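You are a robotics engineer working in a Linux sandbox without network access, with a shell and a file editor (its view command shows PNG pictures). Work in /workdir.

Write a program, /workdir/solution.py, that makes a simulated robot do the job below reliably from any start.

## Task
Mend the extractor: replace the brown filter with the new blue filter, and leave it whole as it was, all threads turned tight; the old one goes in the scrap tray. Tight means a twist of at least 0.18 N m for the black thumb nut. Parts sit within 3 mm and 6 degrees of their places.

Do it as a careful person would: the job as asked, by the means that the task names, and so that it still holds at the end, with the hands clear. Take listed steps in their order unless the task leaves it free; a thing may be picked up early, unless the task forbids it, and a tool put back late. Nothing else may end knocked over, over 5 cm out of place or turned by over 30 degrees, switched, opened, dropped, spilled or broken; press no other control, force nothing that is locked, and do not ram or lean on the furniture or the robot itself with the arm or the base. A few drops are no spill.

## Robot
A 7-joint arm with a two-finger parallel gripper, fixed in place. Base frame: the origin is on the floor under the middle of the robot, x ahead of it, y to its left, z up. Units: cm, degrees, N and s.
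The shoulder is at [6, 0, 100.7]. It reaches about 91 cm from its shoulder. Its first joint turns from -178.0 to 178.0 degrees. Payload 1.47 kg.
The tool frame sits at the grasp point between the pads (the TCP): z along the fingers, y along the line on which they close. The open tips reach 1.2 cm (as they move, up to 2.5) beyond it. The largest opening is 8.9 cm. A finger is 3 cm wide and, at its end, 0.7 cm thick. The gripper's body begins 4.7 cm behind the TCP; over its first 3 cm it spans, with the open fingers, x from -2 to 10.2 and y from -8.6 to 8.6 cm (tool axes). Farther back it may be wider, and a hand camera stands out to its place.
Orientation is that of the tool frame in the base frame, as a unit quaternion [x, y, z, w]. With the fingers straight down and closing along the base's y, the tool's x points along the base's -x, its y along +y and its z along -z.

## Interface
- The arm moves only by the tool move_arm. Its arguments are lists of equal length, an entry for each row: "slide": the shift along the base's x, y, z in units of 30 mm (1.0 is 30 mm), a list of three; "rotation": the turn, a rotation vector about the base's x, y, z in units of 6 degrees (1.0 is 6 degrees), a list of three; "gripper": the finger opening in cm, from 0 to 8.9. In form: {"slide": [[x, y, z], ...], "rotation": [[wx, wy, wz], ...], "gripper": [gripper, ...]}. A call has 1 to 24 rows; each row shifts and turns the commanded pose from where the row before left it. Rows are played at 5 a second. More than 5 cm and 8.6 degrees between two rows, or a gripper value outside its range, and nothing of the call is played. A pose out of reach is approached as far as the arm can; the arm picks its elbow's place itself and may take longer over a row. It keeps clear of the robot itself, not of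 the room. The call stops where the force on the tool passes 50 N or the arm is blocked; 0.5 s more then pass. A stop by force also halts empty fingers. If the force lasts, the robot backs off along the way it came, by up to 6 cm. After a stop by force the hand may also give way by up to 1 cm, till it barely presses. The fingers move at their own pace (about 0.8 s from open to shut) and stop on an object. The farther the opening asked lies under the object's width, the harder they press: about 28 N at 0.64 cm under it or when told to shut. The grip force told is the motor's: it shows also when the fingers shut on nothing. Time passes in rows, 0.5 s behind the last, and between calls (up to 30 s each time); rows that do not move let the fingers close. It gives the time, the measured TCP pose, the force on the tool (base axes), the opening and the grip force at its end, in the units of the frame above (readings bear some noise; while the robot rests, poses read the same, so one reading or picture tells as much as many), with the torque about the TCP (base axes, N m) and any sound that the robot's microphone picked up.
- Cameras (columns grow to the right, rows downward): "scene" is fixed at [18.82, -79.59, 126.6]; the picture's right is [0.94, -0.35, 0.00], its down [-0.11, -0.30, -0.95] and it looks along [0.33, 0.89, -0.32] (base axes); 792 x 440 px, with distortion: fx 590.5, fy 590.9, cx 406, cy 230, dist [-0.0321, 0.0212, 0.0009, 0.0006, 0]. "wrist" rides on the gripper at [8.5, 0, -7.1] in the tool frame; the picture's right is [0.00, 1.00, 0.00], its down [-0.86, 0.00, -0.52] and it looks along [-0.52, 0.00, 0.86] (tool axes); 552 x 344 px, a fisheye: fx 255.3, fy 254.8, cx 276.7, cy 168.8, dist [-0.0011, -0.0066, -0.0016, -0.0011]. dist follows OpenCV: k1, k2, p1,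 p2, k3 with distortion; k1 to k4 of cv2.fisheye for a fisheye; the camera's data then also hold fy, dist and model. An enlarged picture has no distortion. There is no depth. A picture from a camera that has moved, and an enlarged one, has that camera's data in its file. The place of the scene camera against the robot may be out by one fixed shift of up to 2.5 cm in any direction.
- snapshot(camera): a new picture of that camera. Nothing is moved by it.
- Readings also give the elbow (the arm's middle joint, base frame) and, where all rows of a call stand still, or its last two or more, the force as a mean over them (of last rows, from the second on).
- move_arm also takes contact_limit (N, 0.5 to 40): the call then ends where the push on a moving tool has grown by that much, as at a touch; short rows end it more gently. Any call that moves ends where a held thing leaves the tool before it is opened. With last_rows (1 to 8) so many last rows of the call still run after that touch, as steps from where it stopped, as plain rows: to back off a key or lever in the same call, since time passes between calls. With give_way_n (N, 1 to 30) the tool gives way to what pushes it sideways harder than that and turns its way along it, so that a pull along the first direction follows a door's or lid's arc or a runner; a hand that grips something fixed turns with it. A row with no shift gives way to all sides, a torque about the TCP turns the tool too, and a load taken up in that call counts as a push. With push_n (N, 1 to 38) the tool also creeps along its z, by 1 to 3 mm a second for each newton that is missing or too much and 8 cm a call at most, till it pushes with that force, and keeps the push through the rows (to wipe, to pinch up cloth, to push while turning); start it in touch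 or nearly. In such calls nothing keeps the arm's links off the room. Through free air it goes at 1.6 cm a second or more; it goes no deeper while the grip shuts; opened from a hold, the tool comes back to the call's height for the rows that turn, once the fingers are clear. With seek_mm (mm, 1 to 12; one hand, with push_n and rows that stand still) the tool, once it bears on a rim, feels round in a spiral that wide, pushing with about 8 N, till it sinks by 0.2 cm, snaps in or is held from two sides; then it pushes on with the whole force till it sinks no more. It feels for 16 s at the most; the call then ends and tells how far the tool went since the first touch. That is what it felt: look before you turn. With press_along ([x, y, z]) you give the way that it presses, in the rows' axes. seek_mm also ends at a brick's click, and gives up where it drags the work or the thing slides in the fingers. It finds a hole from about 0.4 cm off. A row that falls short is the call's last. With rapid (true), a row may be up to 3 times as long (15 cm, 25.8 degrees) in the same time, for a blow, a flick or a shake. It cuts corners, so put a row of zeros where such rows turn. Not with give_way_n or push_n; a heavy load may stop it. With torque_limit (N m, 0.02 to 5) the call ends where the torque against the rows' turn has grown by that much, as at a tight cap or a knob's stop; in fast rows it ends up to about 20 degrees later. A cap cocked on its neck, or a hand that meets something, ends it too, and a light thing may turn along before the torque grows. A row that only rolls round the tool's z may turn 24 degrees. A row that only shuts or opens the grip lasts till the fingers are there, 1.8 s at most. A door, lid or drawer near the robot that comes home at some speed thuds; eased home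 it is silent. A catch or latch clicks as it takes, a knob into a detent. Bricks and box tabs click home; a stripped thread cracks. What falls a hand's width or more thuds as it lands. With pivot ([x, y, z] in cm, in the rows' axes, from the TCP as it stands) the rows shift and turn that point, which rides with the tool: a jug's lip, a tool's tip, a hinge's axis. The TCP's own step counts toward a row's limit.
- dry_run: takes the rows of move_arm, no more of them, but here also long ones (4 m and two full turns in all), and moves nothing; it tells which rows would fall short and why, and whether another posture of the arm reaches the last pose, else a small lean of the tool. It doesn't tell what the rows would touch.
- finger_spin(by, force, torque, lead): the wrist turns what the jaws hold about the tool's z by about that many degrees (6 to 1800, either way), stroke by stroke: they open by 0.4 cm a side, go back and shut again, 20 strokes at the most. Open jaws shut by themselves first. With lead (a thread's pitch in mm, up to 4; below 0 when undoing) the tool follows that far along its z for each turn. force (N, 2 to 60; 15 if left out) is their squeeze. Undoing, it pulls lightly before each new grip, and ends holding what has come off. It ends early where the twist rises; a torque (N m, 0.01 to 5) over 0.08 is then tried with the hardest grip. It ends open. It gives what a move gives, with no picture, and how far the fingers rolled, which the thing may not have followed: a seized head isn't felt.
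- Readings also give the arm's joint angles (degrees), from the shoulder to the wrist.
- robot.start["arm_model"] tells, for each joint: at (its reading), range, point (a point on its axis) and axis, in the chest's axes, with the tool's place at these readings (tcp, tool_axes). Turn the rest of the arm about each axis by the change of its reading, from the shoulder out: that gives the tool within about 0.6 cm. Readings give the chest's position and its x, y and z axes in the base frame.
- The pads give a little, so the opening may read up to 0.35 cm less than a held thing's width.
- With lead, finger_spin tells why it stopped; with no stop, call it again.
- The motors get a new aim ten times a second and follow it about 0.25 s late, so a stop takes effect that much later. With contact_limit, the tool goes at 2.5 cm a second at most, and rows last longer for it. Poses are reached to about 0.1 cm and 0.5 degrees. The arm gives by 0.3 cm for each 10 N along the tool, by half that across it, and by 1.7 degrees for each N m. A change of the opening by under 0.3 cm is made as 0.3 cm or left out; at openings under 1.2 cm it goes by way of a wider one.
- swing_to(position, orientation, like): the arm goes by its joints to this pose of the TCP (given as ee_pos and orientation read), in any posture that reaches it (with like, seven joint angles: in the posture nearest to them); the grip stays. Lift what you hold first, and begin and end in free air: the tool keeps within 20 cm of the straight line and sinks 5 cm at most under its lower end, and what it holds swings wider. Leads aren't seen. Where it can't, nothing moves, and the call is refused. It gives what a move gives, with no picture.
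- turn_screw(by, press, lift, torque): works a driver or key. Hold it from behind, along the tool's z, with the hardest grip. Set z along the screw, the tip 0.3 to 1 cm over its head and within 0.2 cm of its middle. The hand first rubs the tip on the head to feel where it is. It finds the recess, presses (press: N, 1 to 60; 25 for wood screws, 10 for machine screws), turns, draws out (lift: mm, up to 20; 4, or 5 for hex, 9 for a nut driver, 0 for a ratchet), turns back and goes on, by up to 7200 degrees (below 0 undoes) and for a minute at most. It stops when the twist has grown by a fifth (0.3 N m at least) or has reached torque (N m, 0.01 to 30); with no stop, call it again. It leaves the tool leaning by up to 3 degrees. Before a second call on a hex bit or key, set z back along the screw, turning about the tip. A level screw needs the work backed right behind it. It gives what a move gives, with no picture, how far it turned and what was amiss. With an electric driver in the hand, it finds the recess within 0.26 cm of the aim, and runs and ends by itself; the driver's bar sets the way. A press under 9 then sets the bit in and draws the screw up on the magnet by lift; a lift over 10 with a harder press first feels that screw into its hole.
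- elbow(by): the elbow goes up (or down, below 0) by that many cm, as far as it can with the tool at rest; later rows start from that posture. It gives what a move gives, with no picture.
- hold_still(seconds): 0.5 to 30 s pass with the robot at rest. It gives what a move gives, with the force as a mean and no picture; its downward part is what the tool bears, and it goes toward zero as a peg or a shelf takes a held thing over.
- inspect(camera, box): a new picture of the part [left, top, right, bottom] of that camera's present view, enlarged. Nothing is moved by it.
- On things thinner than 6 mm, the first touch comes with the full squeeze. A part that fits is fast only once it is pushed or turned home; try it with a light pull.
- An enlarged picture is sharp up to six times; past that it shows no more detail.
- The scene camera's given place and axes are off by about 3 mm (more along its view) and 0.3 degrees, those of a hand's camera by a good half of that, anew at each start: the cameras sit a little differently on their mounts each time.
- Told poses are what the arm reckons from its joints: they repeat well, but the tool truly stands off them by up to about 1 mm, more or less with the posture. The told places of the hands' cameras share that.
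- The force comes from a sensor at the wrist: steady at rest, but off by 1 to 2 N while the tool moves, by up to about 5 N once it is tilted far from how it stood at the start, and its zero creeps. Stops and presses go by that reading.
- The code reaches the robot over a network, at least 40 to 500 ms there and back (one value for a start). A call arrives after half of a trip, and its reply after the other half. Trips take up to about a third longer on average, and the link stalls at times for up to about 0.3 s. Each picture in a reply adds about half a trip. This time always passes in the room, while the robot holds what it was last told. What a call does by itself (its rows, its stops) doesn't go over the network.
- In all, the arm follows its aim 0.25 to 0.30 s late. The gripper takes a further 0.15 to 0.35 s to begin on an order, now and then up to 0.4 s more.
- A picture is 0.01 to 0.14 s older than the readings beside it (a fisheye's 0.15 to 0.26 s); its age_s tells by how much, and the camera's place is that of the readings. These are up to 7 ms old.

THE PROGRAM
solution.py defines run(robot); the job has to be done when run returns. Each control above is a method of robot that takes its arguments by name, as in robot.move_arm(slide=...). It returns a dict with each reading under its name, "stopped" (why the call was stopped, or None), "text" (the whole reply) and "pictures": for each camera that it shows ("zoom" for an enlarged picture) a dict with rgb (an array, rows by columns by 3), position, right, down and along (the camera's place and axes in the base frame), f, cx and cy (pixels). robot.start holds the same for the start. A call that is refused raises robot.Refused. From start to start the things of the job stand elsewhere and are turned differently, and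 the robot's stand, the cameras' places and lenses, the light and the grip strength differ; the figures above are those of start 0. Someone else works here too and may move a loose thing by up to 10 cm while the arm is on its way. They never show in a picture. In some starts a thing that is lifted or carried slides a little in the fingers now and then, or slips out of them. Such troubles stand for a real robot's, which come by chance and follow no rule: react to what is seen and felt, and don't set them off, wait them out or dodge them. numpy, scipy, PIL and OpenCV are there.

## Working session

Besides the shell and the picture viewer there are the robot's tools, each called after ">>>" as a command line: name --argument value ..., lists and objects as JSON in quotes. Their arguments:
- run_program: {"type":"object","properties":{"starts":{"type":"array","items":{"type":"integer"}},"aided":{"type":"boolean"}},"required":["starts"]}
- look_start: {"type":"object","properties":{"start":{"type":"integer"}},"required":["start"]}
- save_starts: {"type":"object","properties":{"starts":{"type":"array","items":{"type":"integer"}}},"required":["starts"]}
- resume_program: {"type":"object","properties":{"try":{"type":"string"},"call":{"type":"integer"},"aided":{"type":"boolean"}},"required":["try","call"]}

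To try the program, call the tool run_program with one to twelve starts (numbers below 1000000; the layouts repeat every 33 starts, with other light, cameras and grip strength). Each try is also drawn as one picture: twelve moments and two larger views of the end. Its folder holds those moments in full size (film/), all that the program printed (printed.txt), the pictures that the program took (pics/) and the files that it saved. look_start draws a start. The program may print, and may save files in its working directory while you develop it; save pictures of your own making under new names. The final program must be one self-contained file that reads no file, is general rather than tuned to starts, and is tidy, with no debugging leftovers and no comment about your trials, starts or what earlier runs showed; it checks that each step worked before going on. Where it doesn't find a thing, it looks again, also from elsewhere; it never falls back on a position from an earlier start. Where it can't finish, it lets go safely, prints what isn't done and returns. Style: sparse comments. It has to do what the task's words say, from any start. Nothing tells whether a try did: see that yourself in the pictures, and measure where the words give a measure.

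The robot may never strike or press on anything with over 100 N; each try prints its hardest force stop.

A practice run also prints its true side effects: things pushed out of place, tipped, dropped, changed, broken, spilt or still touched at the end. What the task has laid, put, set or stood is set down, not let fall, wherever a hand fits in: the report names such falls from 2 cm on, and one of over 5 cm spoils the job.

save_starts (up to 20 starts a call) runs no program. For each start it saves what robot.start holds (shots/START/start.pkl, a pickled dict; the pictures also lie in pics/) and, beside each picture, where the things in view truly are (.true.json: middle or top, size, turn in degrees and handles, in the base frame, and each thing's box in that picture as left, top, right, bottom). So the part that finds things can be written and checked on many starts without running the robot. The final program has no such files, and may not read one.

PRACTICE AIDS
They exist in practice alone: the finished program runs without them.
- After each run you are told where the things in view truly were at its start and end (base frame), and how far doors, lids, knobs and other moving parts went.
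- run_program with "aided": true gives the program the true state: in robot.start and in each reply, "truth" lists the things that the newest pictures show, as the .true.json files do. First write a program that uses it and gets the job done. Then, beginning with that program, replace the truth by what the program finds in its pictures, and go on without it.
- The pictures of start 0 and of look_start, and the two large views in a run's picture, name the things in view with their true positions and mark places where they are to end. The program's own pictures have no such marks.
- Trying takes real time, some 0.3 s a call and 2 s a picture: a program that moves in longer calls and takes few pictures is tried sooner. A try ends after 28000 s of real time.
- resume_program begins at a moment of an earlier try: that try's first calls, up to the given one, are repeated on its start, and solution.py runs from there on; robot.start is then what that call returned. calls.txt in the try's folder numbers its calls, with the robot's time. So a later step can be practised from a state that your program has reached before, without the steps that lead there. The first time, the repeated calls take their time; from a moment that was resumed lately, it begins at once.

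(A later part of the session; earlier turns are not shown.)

View /workdir/v/a.png

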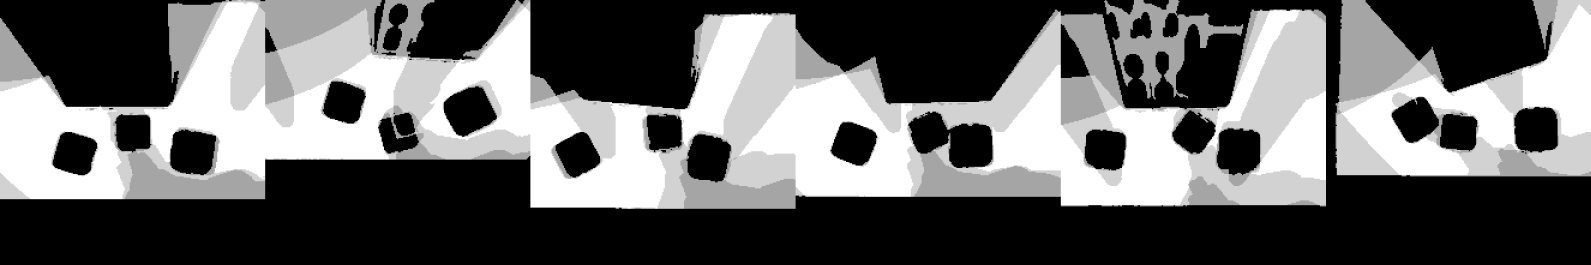

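```bash
cd /workdir && ls -la . src dev runs && cat src/a_head.py && cat src/b_vision.py
```

```text
.:
total 44
drwxr-xr-x  9 agent agent 4096 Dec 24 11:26 .
drwxr-xr-x 22 root  root  4096 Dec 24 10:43 ..
drwxr-xr-x  2 agent agent 4096 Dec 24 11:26 dev
drwxr-xr-x  2 agent agent 4096 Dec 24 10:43 pics
drwxr-xr-x 24 agent agent 4096 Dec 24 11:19 runs
drwxr-xr-x 35 agent agent 4096 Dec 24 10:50 shots
-rw-r--r--  1 agent agent 6213 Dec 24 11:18 solution.py
drwxr-xr-x  2 agent agent 4096 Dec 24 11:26 src
drwxr-xr-x  3 agent agent 4096 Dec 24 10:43 start0
drwxr-xr-x  2 agent agent 4096 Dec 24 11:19 v

dev:
total 56
drwxr-xr-x 2 agent agent 4096 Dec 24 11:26 .
drwxr-xr-x 9 agent agent 4096 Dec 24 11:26 ..
-rw-r--r-- 1 agent agent 1239 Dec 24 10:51 e1.py
-rw-r--r-- 1 agent agent 1424 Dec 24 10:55 e2.py
-rw-r--r-- 1 agent agent 2485 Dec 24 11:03 e3.py
-rw-r--r-- 1 agent agent 2058 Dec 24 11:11 e4.py
-rw-r--r-- 1 agent agent 2084 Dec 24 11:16 e5.py
-rw-r--r-- 1 agent agent 2226 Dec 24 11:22 g1.py
-rw-r--r-- 1 agent agent 1931 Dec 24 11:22 geo.py
-rw-r--r-- 1 agent agent 4129 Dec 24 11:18 lib0.py
-rw-r--r-- 1 agent agent  480 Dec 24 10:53 mont.py
-rw-r--r-- 1 agent agent 1368 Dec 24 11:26 t1.py
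-rw-r--r-- 1 agent agent 1198 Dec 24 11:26 vis.py

runs:
total 96
drwxr-xr-x 24 agent agent 4096 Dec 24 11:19 .
drwxr-xr-x  9 agent agent 4096 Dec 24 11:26 ..
drwxr-xr-x  4 agent agent 4096 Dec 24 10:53 003_start0
drwxr-xr-x  4 agent agent 4096 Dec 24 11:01 004_start0
drwxr-xr-x  4 agent agent 4096 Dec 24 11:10 005_start0
drwxr-xr-x  4 agent agent 4096 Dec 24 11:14 006_start0
drwxr-xr-x  4 agent agent 4096 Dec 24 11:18 007_start1
drwxr-xr-x  4 agent agent 4096 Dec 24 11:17 007_start11
drwxr-xr-x  4 agent agent 4096 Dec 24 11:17 007_start13
drwxr-xr-x  4 agent agent 4096 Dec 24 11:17 007_start14
drwxr-xr-x  4 agent agent 4096 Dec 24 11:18 007_start20
drwxr-xr-x  4 agent agent 4096 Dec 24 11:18 007_start26
drwxr-xr-x  4 agent agent 4096 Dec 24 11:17 007_start29
drwxr-xr-x  4 agent agent 4096 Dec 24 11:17 007_start30
drwxr-xr-x  4 agent agent 4096 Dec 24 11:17 007_start31
drwxr-xr-x  4 agent agent 4096 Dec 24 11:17 007_start32
drwxr-xr-x  4 agent agent 4096 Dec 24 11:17 007_start4
drwxr-xr-x  4 agent agent 4096 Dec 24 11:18 007_start8
drwxr-xr-x  4 agent agent 4096 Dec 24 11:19 008_start1
drwxr-xr-x  4 agent agent 4096 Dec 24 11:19 008_start14
drwxr-xr-x  4 agent agent 4096 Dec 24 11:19 008_start20
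drwxr-xr-x  4 agent agent 4096 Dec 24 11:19 008_start29
drwxr-xr-x  4 agent agent 4096 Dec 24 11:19 008_start31
drwxr-xr-x  4 agent agent 4096 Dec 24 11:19 008_start8

src:
total 28
drwxr-xr-x 2 agent agent  4096 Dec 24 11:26 .
drwxr-xr-x 9 agent agent  4096 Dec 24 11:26 ..
-rw-r--r-- 1 agent agent  1842 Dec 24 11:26 a_head.py
-rw-r--r-- 1 agent agent 14272 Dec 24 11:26 b_vision.py
"""Swap the fume extractor's brown filter for the blue one. Lengths are in cm, angles in degrees."""
from collections import namedtuple

import cv2
import numpy as np
from scipy.ndimage import distance_transform_edt, gaussian_filter1d, label, maximum_filter
from scipy.optimize import least_squares
from scipy.signal import fftconvolve
from scipy.spatial.transform import Rotation

# foot and rim bound the outer wall; bite is where the finger tips end; all from the underside.
Part = namedtuple("Part", "name radius height foot rim hole bite hue")
NUT = Part("thumb nut", 1.5, 1.6, 0.4, 1.55, 0.4, 0.5, None)
COVER = Part("cover", 2.89, 1.1, 0.0, 0.8, 0.36, 0.2, None)
FELT = Part("felt filter", 2.79, 1.6, 0.0, 1.6, 0.47, 0.3, 145)
PAPER = Part("paper filter", 2.79, 2.4, 0.0, 2.4, 0.47, 0.35, 55)
BROWN = Part("brown filter", 2.79, 2.6, 0.0, 2.6, 0.47, 0.35, 74)
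BLUE = Part("blue filter", 2.79, 2.6, 0.0, 2.6, 0.47, 0.35, 285)

# The extractor and the trays, heights from the bench top.
BODY_HALF, BODY_TOP = 5.8, 5.0
SEAT_RADIUS, SEAT_TOP = 3.385, 5.6
ROD_TOP, PITCH_MM = 14.5, 1.0
TRAY_SIDE, TRAY_RIM, TRAY_FLOOR = 13.4, 2.4, 0.4
USUAL_BENCH = 74.0

SHOULDER = np.array([6.0, 0.0, 100.7])
UP = np.array([0.0, 0.0, 1.0])


class Trouble(Exception):
    """A step did not work out."""


class Slipped(Trouble):
    """The held part has left the fingers."""


def azimuth(point):
    return np.degrees(np.arctan2(point[1] - SHOULDER[1], point[0] - SHOULDER[0]))


def heading(angle):
    return np.array([np.cos(np.radians(angle)), np.sin(np.radians(angle)), 0.0])


def at(point, z):
    return np.array([point[0], point[1], z])


def apart(a, b):
    return float(np.hypot(a[0] - b[0], a[1] - b[1]))


def turned(degrees):
    return Rotation.from_rotvec(degrees, degrees=True)


def wrapped(angle):
    return (angle + 180) % 360 - 180


# ---------------------------------------------------------------- pictures

class Grid:
    """A square of cells in the horizontal plane."""

    def __init__(self, centre, half, step):
        ticks = np.arange(-round(half / step), round(half / step) + 1) * step
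        self.step = step
        self.x, self.y = np.meshgrid(centre[0] + ticks, centre[1] + ticks, indexing="ij")

    def away(self, point):
        return np.hypot(self.x - point[0], self.y - point[1])

    def point(self, cell):
        return np.array([self.x[cell], self.y[cell]])

    def read(self, values, points):
        cells = np.rint((points[..., :2] - self.point((0, 0))) / self.step).astype(int)
        cells = cells.clip(0, len(self.x) - 1)
        return values[cells[..., 0], cells[..., 1]]

    def stencil(self, reach):
        """Offsets of the cells around one, as complex numbers."""
        near = Grid((0, 0), reach + 3 * self.step, self.step)
        return near.x + 1j * near.y

    def peaks(self, score, least, count):
        tops = (score == maximum_filter(score, int(2 / self.step))) & (score > least)
        cells = sorted(zip(*np.nonzero(tops)), key=lambda cell: -score[cell])
        return [(self.point(cell), float(score[cell])) for cell in cells[:count]]


class Camera:
    """A camera as told, with a correction (shift, turn) of its mount."""

    def __init__(self, data, mount):
        self.data = data
        told = np.array([data["right"], data["down"], data["along"]], float)
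        self.position = np.asarray(data["position"], float) + mount[:3] @ told
        self.axes = turned(mount[3:]).as_matrix() @ told

    def project(self, points):
        x, y, z = np.moveaxis((points - self.position) @ self.axes.T, -1, 0)
        data = self.data
        if data.get("model") == "fisheye":
            off = np.hypot(x, y) + 1e-9
            angle = np.minimum(np.arctan2(off, z), 1.5)
            scale = angle * np.polyval([*data["dist"][::-1], 1], angle ** 2) / off
        else:
            scale = 1 / np.maximum(z, 1e-3)
        return np.stack([data["f"] * x * scale + data["cx"],
                         data.get("fy", data["f"]) * y * scale + data["cy"]], -1)

    def scale(self, point):
        """Pixels to a centimetre."""
        a, b = self.project(np.array([point, point + 0.1 * self.axes[0]]))
        return max(np.linalg.norm(a - b) / 0.1, 1e-3)


class View(Camera):
    def __init__(self, data, mount):
        super().__init__(data, mount)
        self.lab = cv2.cvtColor(np.asarray(data["rgb"], np.float32) / 255, cv2.COLOR_RGB2Lab)

    def shows(self, pixels):
        height, width = self.lab.shape[:2]
        u, v = pixels[..., 0], pixels[..., 1]
        inside = (u > 2) & (v > 2) & (u < width - 3) & (v < height - 3)
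        if self.data.get("model") == "fisheye":
            inside &= np.hypot(u - self.data["cx"], v - self.data["cy"]) < 0.48 * width
        return inside

    def sample(self, pixels, image=None):
        pixels = pixels.astype(np.float32)
        return cv2.remap(self.lab if image is None else image, pixels[..., 0], pixels[..., 1],
                         cv2.INTER_LINEAR, borderMode=cv2.BORDER_REPLICATE)

    def flat(self, grid, z):
        """The picture as seen from straight above on the plane z, and where it is valid."""
        points = np.stack([grid.x, grid.y, np.full_like(grid.x, z)], -1)
        pixels = self.project(points)
        blur = max(0.4 * grid.step * self.scale(points.mean((0, 1))), 0.5)
        return self.sample(pixels, cv2.GaussianBlur(self.lab, (0, 0), blur)), self.shows(pixels)


def slopes(lab):
    along_x, along_y = np.gradient(cv2.GaussianBlur(lab, (0, 0), 0.7), axis=(0, 1))
    return along_x + 1j * along_y


def edge_field(lab, valid):
    """Edge directions at twice their angle; the size tends to 1 for any clear edge."""
    slope = slopes(lab)
    return valid * (slope ** 2).sum(-1) / ((abs(slope) ** 2).sum(-1) + 1.5 ** 2)


def correlate(image, kernel):
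    return fftconvolve(image, np.conj(kernel[::-1, ::-1]) / abs(kernel).sum(), "same").real


def ring_score(grid, field, radius):
    cells = grid.stencil(radius)
    band = np.exp(-0.5 * ((abs(cells) - radius) / (0.6 * grid.step)) ** 2)
    return correlate(field, band * np.exp(2j * np.angle(cells)))


def square_score(grid, field, half):
    best = -1
    for yaw in np.radians(np.arange(0, 90, 6)):
        cells = grid.stencil(1.42 * half) * np.exp(-1j * yaw)
        x, y = abs(cells.real), abs(cells.imag)
        band = np.exp(-0.5 * ((np.maximum(x, y) - half) / (0.7 * grid.step)) ** 2)
        best = np.maximum(best, correlate(field, band * np.sign(x - y) * np.exp(2j * yaw)))
    return best


def band_mean(grid, image, inner, outer):
    reach = abs(grid.stencil(outer))
    return correlate(image, ((reach >= inner) & (reach <= outer)).astype(float))


def likeness(part, face, around):
    """How well a face colour (L, a, b) suits the part, from 0 to 1."""
    light, a, b = face
    chroma = np.hypot(a, b) / (light + 16)
    if part.hue is not None:
        off = wrapped(np.degrees(np.arctan2(b, a)) - part.hue)
        return np.clip((chroma - 0.25) / 0.15, 0, 1) * np.exp(-0.5 * (off / 18) ** 2)
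    grey = np.clip((0.32 - chroma) / 0.1, 0, 1)
    return grey * np.clip((0.85 - light / around) / 0.15, 0, 1) if part is NUT else grey


def find_part(view, part, grid, floor):
    """Likely places of a part that lies flat at the height floor, the best first."""
    lab, valid = view.flat(grid, floor + part.rim)
    face = [band_mean(grid, lab[..., k], 0.6, part.radius - 0.4) for k in range(3)]
    around = band_mean(grid, lab[..., 0], part.radius + 1, part.radius + 2) + 1
    score = ring_score(grid, edge_field(lab, valid), part.radius) * likeness(part, face, around)
    return grid.peaks(score, 0.3, 3)


def layers(stack):
    """Each part on the rod with the height of its underside."""
    return list(zip(stack, SEAT_TOP + np.cumsum([0] + [part.height for part in stack])))


def find_extractor(view, grid, bench, stack):
    lab, valid = view.flat(grid, bench + BODY_TOP)
    field = edge_field(lab, valid)
    body = band_mean(grid, lab[..., 0], SEAT_RADIUS + 0.4, BODY_HALF - 0.4)
    middle = band_mean(grid, lab[..., 0], 0, SEAT_RADIUS)
    scores = [ring_score(grid, field, SEAT_RADIUS), square_score(grid, field, BODY_HALF - 0.1)]
    for part, level in layers(stack)[-2:]:
        field = edge_field(*view.flat(grid, bench + level + part.rim))
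        scores.append(ring_score(grid, field, part.radius))
    return grid.peaks(np.mean(scores, 0) * np.clip((body - middle) / 10, 0, 1), 0.25, 3)


def find_tray(view, grid, bench):
    """The middle of the red tray, if the picture shows all four of its sides."""
    lab, valid = view.flat(grid, bench + TRAY_RIM)
    hue = np.degrees(np.arctan2(lab[..., 2], lab[..., 1]))
    red = valid & (lab[..., 1] > 0.3 * (lab[..., 0] + 16)) & (abs(hue - 28) < 17)
    red = cv2.morphologyEx(red.astype(np.uint8), cv2.MORPH_CLOSE, np.ones((3, 3), np.uint8))
    patches, count = label(red)
    for k in range(1, count + 1):
        cells = np.stack([grid.x[patches == k], grid.y[patches == k]], -1).astype(np.float32)
        if len(cells) * grid.step ** 2 > 0.45 * TRAY_SIDE ** 2:
            middle, sides, _ = cv2.minAreaRect(cells)
            if TRAY_SIDE - 1.4 < min(sides) and max(sides) < TRAY_SIDE + 2.2:
                return np.array(middle)
    return None


def bare_bench(view, grid, bench, near):
    """Cells that show plain bench top; its colour is taken from the surroundings of near."""
    lab, valid = view.flat(grid, bench)
    light = cv2.GaussianBlur(lab[..., 0], (0, 0), 0.7) + 16
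    tint = cv2.GaussianBlur(lab[..., 1:], (0, 0), 0.7) / light[..., None]
    plain = valid & (np.linalg.norm(slopes(lab), axis=-1) < 0.035 * light)
    sample = plain & (grid.away(near) < 25) & (light > 45) & (np.linalg.norm(tint, axis=-1) < 0.22)
    if sample.sum() * grid.step ** 2 < 200:
        return np.zeros_like(plain)
    plain &= np.linalg.norm(tint - np.median(tint[sample], 0), axis=-1) < 0.07
    patches, _ = label(plain & (light > 0.55 * np.median(light[sample])))
    return (patches > 0) & (np.bincount(patches.ravel())[patches] * grid.step ** 2 > 220)


# ---------------------------------------------------------------- fitting round outlines

# An edge is (radius, height, kind); a solid (radius, from, to) may hide it.
Shape = namedtuple("Shape", "edges solids")
Fit = namedtuple("Fit", "point axis support")


def part_shape(part, with_foot=True):
    edges = [(part.radius, part.rim, "rim"), (part.hole, part.height, "hole")]
    return Shape(edges + [(part.radius, part.foot, "foot")] * with_foot, [])


def extractor_shape(stack):
    edges = [(SEAT_RADIUS, BODY_TOP, "foot"), (SEAT_RADIUS, SEAT_TOP, "rim")]
    solids = [(part.radius, level + part.foot, level + part.rim) for part, level in layers(stack)]
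    edges += [(part.radius, level + part.rim, "rim") for part, level in layers(stack) if part is NUT]
    return Shape(edges, solids)


def placed(pose, points):
    """pose is x, y, z and the lean about x and y."""
    return pose[:3] + turned([pose[3], pose[4], 0]).apply(points)


def outline(shape, pose, eye):
    """The visible points of the shape's edges and their tangents, in its own frame."""
    eye = turned([pose[3], pose[4], 0]).inv().apply(eye - pose[:3])
    points, tangents = [], []
    for radius, height, kind in shape.edges:
        spin = np.exp(2j * np.pi * np.linspace(0, 1, 24 if kind == "hole" else 96, endpoint=False))
        ring = np.stack([radius * spin.real, radius * spin.imag, np.full(len(spin), height)], -1)
        facing = spin.real * eye[0] + spin.imag * eye[1] - radius
        seen = {"rim": facing < 0.3, "foot": facing > 0.3, "hole": np.isfinite(facing)}[kind]
        for wide, low, high in shape.solids:
            for z in np.linspace(low, high, 4):
                if z > height + 0.1:
                    cut = ring + (eye - ring) * (z - height) / (eye[2] - height)
                    seen &= np.hypot(cut[:, 0], cut[:, 1]) > wide + 0.15
        points.append(ring[seen])
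        tangents.append(np.stack([-spin.imag, spin.real, 0 * spin.real], -1)[seen])
    return np.vstack(points), np.vstack(tangents)


def match_edges(view, camera, shape, pose, window):
    """Pairs outline points with the edges within window of them; also tells the share met."""
    points, tangents = outline(shape, pose, camera.position)
    pixels = camera.project(placed(pose, points))
    along = camera.project(placed(pose, points + 0.01 * tangents)) - pixels
    along /= np.linalg.norm(along, axis=1, keepdims=True) + 1e-9
    across = along[:, ::-1] * [1, -1]
    if not len(points):
        return points, pixels, across, 0.0
    scale = camera.scale(placed(pose, points).mean(0))
    reach = np.clip(window * scale, 1.5, 60)
    steps = np.arange(-reach - 3, reach + 3, 0.5)
    line = pixels[:, None] + steps[:, None] * across[:, None]
    profile = np.mean([view.sample(line + k * along[:, None]) for k in range(-2, 3)], 0)
    strength = 2 * np.linalg.norm(gaussian_filter1d(profile, 1.8, axis=1, order=1), axis=-1)
    peak = (strength >= np.roll(strength, 1, 1)) & (strength >= np.roll(strength, -1, 1))
    merit = (peak & (abs(steps) <= reach)) * np.sqrt(strength) * np.exp(-0.5 * (steps / reach) ** 2)
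    rows, best = np.arange(len(points)), merit.argmax(1).clip(1, len(steps) - 2)
    before, top, after = (strength[rows, best + k] for k in (-1, 0, 1))
    offset = steps[best] + 0.25 * (before - after) / np.minimum(before - 2 * top + after, -1e-6)
    found = (merit[rows, best] > 0) & (top > 0.7) & view.shows(pixels)
    support = np.mean(found & (abs(offset) < max(0.04 * scale, 1.0)))
    return points[found], (pixels + offset[:, None] * across)[found], across[found], support


def edge_errors(camera, pose, match):
    points, pixels, across, _ = match
    if not len(points):
        return np.zeros(0)
    return ((camera.project(placed(pose, points)) - pixels) * across).sum(1)


def fit_shape(view, shape, point, spread, axis=UP):
    """Refines a place; spread is how far each of the pose's five numbers is expected to be off."""
    lean = np.cross(UP, axis)[:2] / np.sinc(np.arccos(min(axis[2], 1.0)) / np.pi)
    guess = np.r_[point, np.degrees(lean)]
    pose = guess
    for window in (0.3, 0.18, 0.1, 0.06):
        match = match_edges(view, view, shape, pose, window)
        soft = max(0.2 * window * view.scale(pose[:3]), 0.5)

        def errors(x):
            off = edge_errors(view, x, match)
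            return np.r_[0.5 * off / np.sqrt(1 + (off / soft) ** 2), (x - guess) / spread]

        pose = least_squares(errors, pose, x_scale=[1, 1, 1, 20, 20], max_nfev=12).x
    support = match_edges(view, view, shape, pose, 0.06)[3]
    return Fit(pose[:3], turned([pose[3], pose[4], 0]).apply(UP), support)


def fit_mount(views, shape, point):
    """From several views of one upright shape: its place, the camera mount and the worst support."""
    guess = np.r_[point, np.zeros(6)]
    spread = np.array([2, 2, 0.5, 0.15, 0.15, 0.3, 0.17, 0.17, 0.17])
    best = guess
    for window in (0.5, 0.4, 0.25, 0.12, 0.08, 0.08):
        pose = np.r_[best[:3], 0, 0]
        matches = [match_edges(v, Camera(v.data, best[3:]), shape, pose, window) for v in views]
        soft = 20 * window

        def errors(x):
            off = np.concatenate([edge_errors(Camera(v.data, x[3:]), np.r_[x[:3], 0, 0], match)
                                  for v, match in zip(views, matches)])
            return np.r_[0.15 * off / np.sqrt(1 + (off / soft) ** 2), (x - guess) / spread]

        best = least_squares(errors, best, max_nfev=12).x
    return best[:3], best[3:], min(match[3] for match in matches)


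def face_likeness(view, part, fit):
    spin = np.exp(2j * np.pi * np.linspace(0, 1, 32, endpoint=False))
    side = np.cross(fit.axis, [1, 0, 0])
    side /= np.linalg.norm(side)
    ring = spin.real[:, None] * side + spin.imag[:, None] * np.cross(fit.axis, side)
    top = fit.point + part.height * fit.axis
    face, around = view.sample(view.project(top + np.array([0.65 * ring, 1.8 * ring]) * part.radius))
    return float(likeness(part, np.median(face, 0), np.percentile(around[:, 0], 80) + 1))
```

```bash
cd /workdir && cat dev/lib0.py && cat dev/vis.py && cat dev/t1.py && cat dev/e5.py
```

```text
import numpy as np, cv2, pickle, time, os
from scipy.spatial.transform import Rotation as Rot

_log = open('log.txt','w')
import builtins
def print(*a): builtins.print(*a, file=_log, flush=True)
DOWN = Rot.from_quat([0, 1, 0, 0])
def pose(yaw=0, tilt=0):
    return Rot.from_euler('z', yaw, degrees=True) * Rot.from_euler('y', -tilt, degrees=True) * DOWN

class Arm:
    def __init__(s, robot):
        s.r = robot; s.take(robot.start); s.grip = min(8.9, s.last['width']); s.truth = {}
        s.take(robot.start)
    def take(s, o):
        s.last = {**getattr(s,'last',{}), **o}
        if 'ee_pos' in o:
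            s.p = np.array(o['ee_pos'], float); s.R = Rot.from_quat(o['orientation'])
        if hasattr(s, 'truth'):
            tr = o.get('truth') or []
            if isinstance(tr, dict): tr = tr.get('things', [])
            for t in tr:
                s.truth[t['name']] = t
        return o
    def go(s, p=None, R=None, grip=None, step=4.0, turn=8.0, **kw):
        p = s.p if p is None else np.array(p, float); R = s.R if R is None else R
        if grip is not None: s.grip = grip
        d = p - s.p; w = np.degrees((R * s.R.inv()).as_rotvec())
        n = max(1, int(np.ceil(max(np.linalg.norm(d) / step, np.linalg.norm(w) / turn))))
        left = n
        while left:
            k = min(24, left); left -= k
            o = s.take(s.r.move_arm(slide=[(d / n / 3).tolist()] * k, rotation=[(w / n / 6).tolist()] * k, gripper=[s.grip] * k, **kw))
            if o['stopped']: break
        return o
    def log(s, tag=''):
        o = s.last
        print(tag, 't', o.get('time_s'), 'p', o.get('ee_pos'), 'q', o.get('orientation'), 'F', o.get('contact_force'), 'T', o.get('wrist_torque'), 'w', o.get('width'), 'ff', o.get('finger_force'), 'stop', o.get('stopped'))

def project(c, P):
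    d = np.atleast_2d(P) - c['position']
    x, y, z = d @ c['right'], d @ c['down'], d @ c['along']
    k = c.get('dist'); m = c.get('model')
    if m == 'fisheye':
        r = np.hypot(x, y) + 1e-12; t = np.arctan2(r, z)
        td = t * (1 + k[0] * t**2 + k[1] * t**4 + k[2] * t**6 + k[3] * t**8)
        u, v = x / r * td, y / r * td
    else:
        u, v = x / z, y / z
        if k is not None:
            r2 = u * u + v * v; g = 1 + k[0] * r2 + k[1] * r2**2 + k[4] * r2**3
            u, v = u * g + 2 * k[2] * u * v + k[3] * (r2 + 2 * u * u), v * g + k[2] * (r2 + 2 * v * v) + 2 * k[3] * u * v
    return np.stack([c['f'] * u + c['cx'], c.get('fy', c['f']) * v + c['cy']], -1)

def zoom(a, cam, P, rad, name=None):
    c = a.last['pictures'][cam] if cam in a.last.get('pictures', {}) else a.r.snapshot(camera=cam)['pictures'][cam]
    u, v = project(c, P)[0]; h = c['f'] * rad / np.linalg.norm(np.array(P) - c['position'])
    H, W = c['rgb'].shape[:2]
    box = [int(max(0, u - h)), int(max(0, v - h)), int(min(W, u + h)), int(min(H, v + h))]
    o = a.r.inspect(camera=cam, box=box)
    z = o['pictures']['zoom']
    print('zoom', name, box, z['rgb'].shape, {k: (np.round(v, 4).tolist() if k not in('model',) else v) for k, v in z.items() if k != 'rgb'})
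    return z

def hand(az, tilt=0):
    return Rot.from_euler('z', az, degrees=True) * Rot.from_euler('y', -tilt, degrees=True) * Rot.from_euler('x', 180, degrees=True)
def azim(p): return np.degrees(np.arctan2(p[1], p[0] - 6))
def tr(a, n): return np.array(a.truth[n]['centre'])
def tlog(a, *ns):
    for n in ns:
        t = a.truth.get(n); print('    ', n, t['centre'], t['yaw'], t['tilt'])
def snap(a, cam='wrist'):
    return a.take(a.r.snapshot(camera=cam))['pictures'][cam]
def last_line(o): return o['text'].split('chest axes')[-1].split('\n',1)[-1]

def tip(w): return np.interp(w, [0, 3, 4, 5.6, 6.5, 7.5, 8.9], [2.44, 2.5, 2.43, 2.2, 2.02, 1.76, 1.23])
def low(w, tilt): t = np.radians(tilt); return tip(w) * np.cos(t) + 1.5 * np.sin(t)
def roll_to(a, R):
    w = np.degrees((R * a.R.inv()).as_rotvec())
    j7 = a.last['joint angles'][6]
    ang = -w[2]
    if abs(j7 + ang) > 170: ang -= 360 * np.sign(ang)
    n = int(np.ceil(abs(ang) / 20))
    if n: a.take(a.r.move_arm(slide=[[0,0,0]]*n, rotation=[[0,0,-ang/n/6]]*n, gripper=[a.grip]*n))
import pickle, json, glob, sys, time
from PIL import Image
exec(open('/workdir/src/a_head.py').read()+open('/workdir/src/b_vision.py').read())
np.set_printoptions(precision=2,suppress=True,linewidth=170)
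Z=np.zeros(6); FULL=[BROWN,PAPER,FELT,COVER,NUT]
def load(f):
    c=json.load(open(f[:-4]+'.json')); c['rgb']=np.array(Image.open(f).convert('RGB')); return c
def overlay(view, shape, fit, k=1):
    im=cv2.resize(view.data['rgb'],None,fx=k,fy=k,interpolation=cv2.INTER_CUBIC)
    lean=np.degrees(np.cross(UP,fit.axis)[:2]/np.sinc(np.arccos(min(fit.axis[2],1))/np.pi)); pose=np.r_[fit.point,lean]
    for u,v in view.project(placed(pose,outline(shape,pose,view.position)[0])):
        cv2.circle(im,(int(round((u+.5)*k-.5)),int(round((v+.5)*k-.5))),1,(255,0,255),-1)
    return im
def sheet(ims,n,out='/workdir/v/a.png',s=1):
    h=max(i.shape[0] for i in ims); w=max(i.shape[1] for i in ims); o=np.zeros((h*((len(ims)+n-1)//n),w*n,3),np.uint8)
    for j,i in enumerate(ims): o[j//n*h:j//n*h+i.shape[0], j%n*w:j%n*w+i.shape[1]]=i
    Image.fromarray(cv2.resize(o,None,fx=s,fy=s,interpolation=cv2.INTER_AREA)).save(out)
def tilt(f): return round(float(np.degrees(np.arccos(min(1,f.axis[2])))),1)
exec(open('dev/vis.py').read())
ims=[]
for s in (1,8,14,20,29,31):
    D=pickle.load(open(f'runs/008_start{s}/data.pkl','rb')); T=D[0][5]
    E=np.array(T['white fume extractor']['centre'][:2]); B=np.array(T['blue filter']['centre'][:2]); S=np.array(T['scrap tray'].get('top',T['scrap tray'].get('centre'))[:2])
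    st=pickle.load(open(f'shots/{s}/start.pkl','rb'))['pictures']['wrist']
    free=0; G=Grid(E,55,.5)
    for c in (st,D[0][1],D[1][1]):
        v=View(c,Z); t=time.time(); g=Grid((50,25),55,.3)
        e=find_extractor(v,g,74,FULL); t1=time.time()-t
        b=find_part(v,BLUE,g,74.4); tr=find_tray(v,Grid((50,25),55,.4),74)
        print(s,'E',[(p-E,round(q,2)) for p,q in e],'B',[(p-B,round(q,2)) for p,q in b],'S',None if tr is None else tr-S, round(t1,1))
        free=free+bare_bench(v,G,74,E)
    ims.append(np.repeat((np.minimum(free,1)*120+free*45).astype(np.uint8)[::-1,::-1,None],3,2))
    views=[View(d[1],Z) for d in D[2:]]
    e=find_extractor(views[0],Grid(E+.7,9,.15),74,FULL); t=time.time()
    p,m,q=fit_mount(views,extractor_shape(FULL),at(e[0][0],74)); print('   cal',e[0][0]-E,round(e[0][1],2),p-at(E,74),m,q,round(time.time()-t,1))
    for d in D[2:]:
        f=fit_shape(View(d[1],m),extractor_shape(FULL),p+[.1,.1,0],np.array([1,1,.01,.01,.01])); print('       ',f.point-p,round(f.support,2),end='')
    print()
sheet(ims,6,s=1.2)

def camera_now(a, c0, p0, R0):
    c = dict(c0); D = a.R * R0.inv()
    c['position'] = a.p + D.apply(c0['position'] - p0)
    for k in ('right','down','along'): c[k] = D.apply(c0[k])
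    return c
def run(robot):
    t0=time.time()
    a = Arm(robot); c0=robot.start['pictures']['wrist']; p0=a.p.copy(); R0=a.R
    D=[]
    def keep(tag, c):
        D.append((tag, {k:v for k,v in c.items()}, a.p.copy(), a.R.as_quat(), a.last['width'], dict(a.truth))); pickle.dump(D, open('data.pkl','wb'))
    def zm(tag, P, rad):
        c = camera_now(a, c0, p0, R0); u, v = project(c, P)[0]; h = c['f'] * rad / np.linalg.norm(np.array(P) - c['position'])
        box = [int(max(0, u - h)), int(max(0, v - h)), int(min(552, u + h)), int(min(344, v + h))]
        keep(tag, robot.inspect(camera='wrist', box=box)['pictures']['zoom'])
    a.go(grip=0)
    az=30; R=hand(az,30); u=lambda az: np.array([np.cos(np.radians(az)),np.sin(np.radians(az)),0])
    a.take(robot.swing_to(position=([6,0,112]+54*u(az)).tolist(), orientation=R.as_quat().tolist(), like=[az, 0, 0, 100, 0, 60, 0])); a.log('swing'); print(a.last['joint angles'])
    keep('survey', snap(a))
    E = tr(a,'white fume extractor'); B = tr(a,'blue filter'); az=azim(E)
    a.go([E[0],E[1],106]-u(az)*2, hand(az,30)); a.log('above'); keep('above', snap(a))
    a.go([E[0],E[1],94], hand(az,30), grip=8.9); a.log('tilted'); zm('tilted',[E[0],E[1],86],6)
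    for d in (0,-90,90):
        a.go([E[0],E[1],92.5], hand(az+d)); a.log('cal'); print(a.last['joint angles']); zm('cal',[E[0],E[1],85.5],6)
    a.go([E[0],E[1],97]-3*u(az), hand(az,35))
    r=np.hypot(B[0]-6,B[1])
    for t in (35,40,45,50,55,60):
        z=74.8+low(5.6,t); s,c=np.sin(np.radians(t)),np.cos(np.radians(t))
        d=np.hypot(r-7.6*c-24.7*s, z-7.6*s+24.7*c-100.7)
        o=robot.dry_run(slide=[((np.array([B[0],B[1],z])-a.p)/3).tolist()], rotation=[(np.degrees((hand(azim(B),t)*a.R.inv()).as_rotvec())/6).tolist()], gripper=[8.9])
        print(t, round(r,1), round(d,2), o['text'][-250:].replace('\n',' | '))
        if d<63.5: break
    print(time.time()-t0)
```

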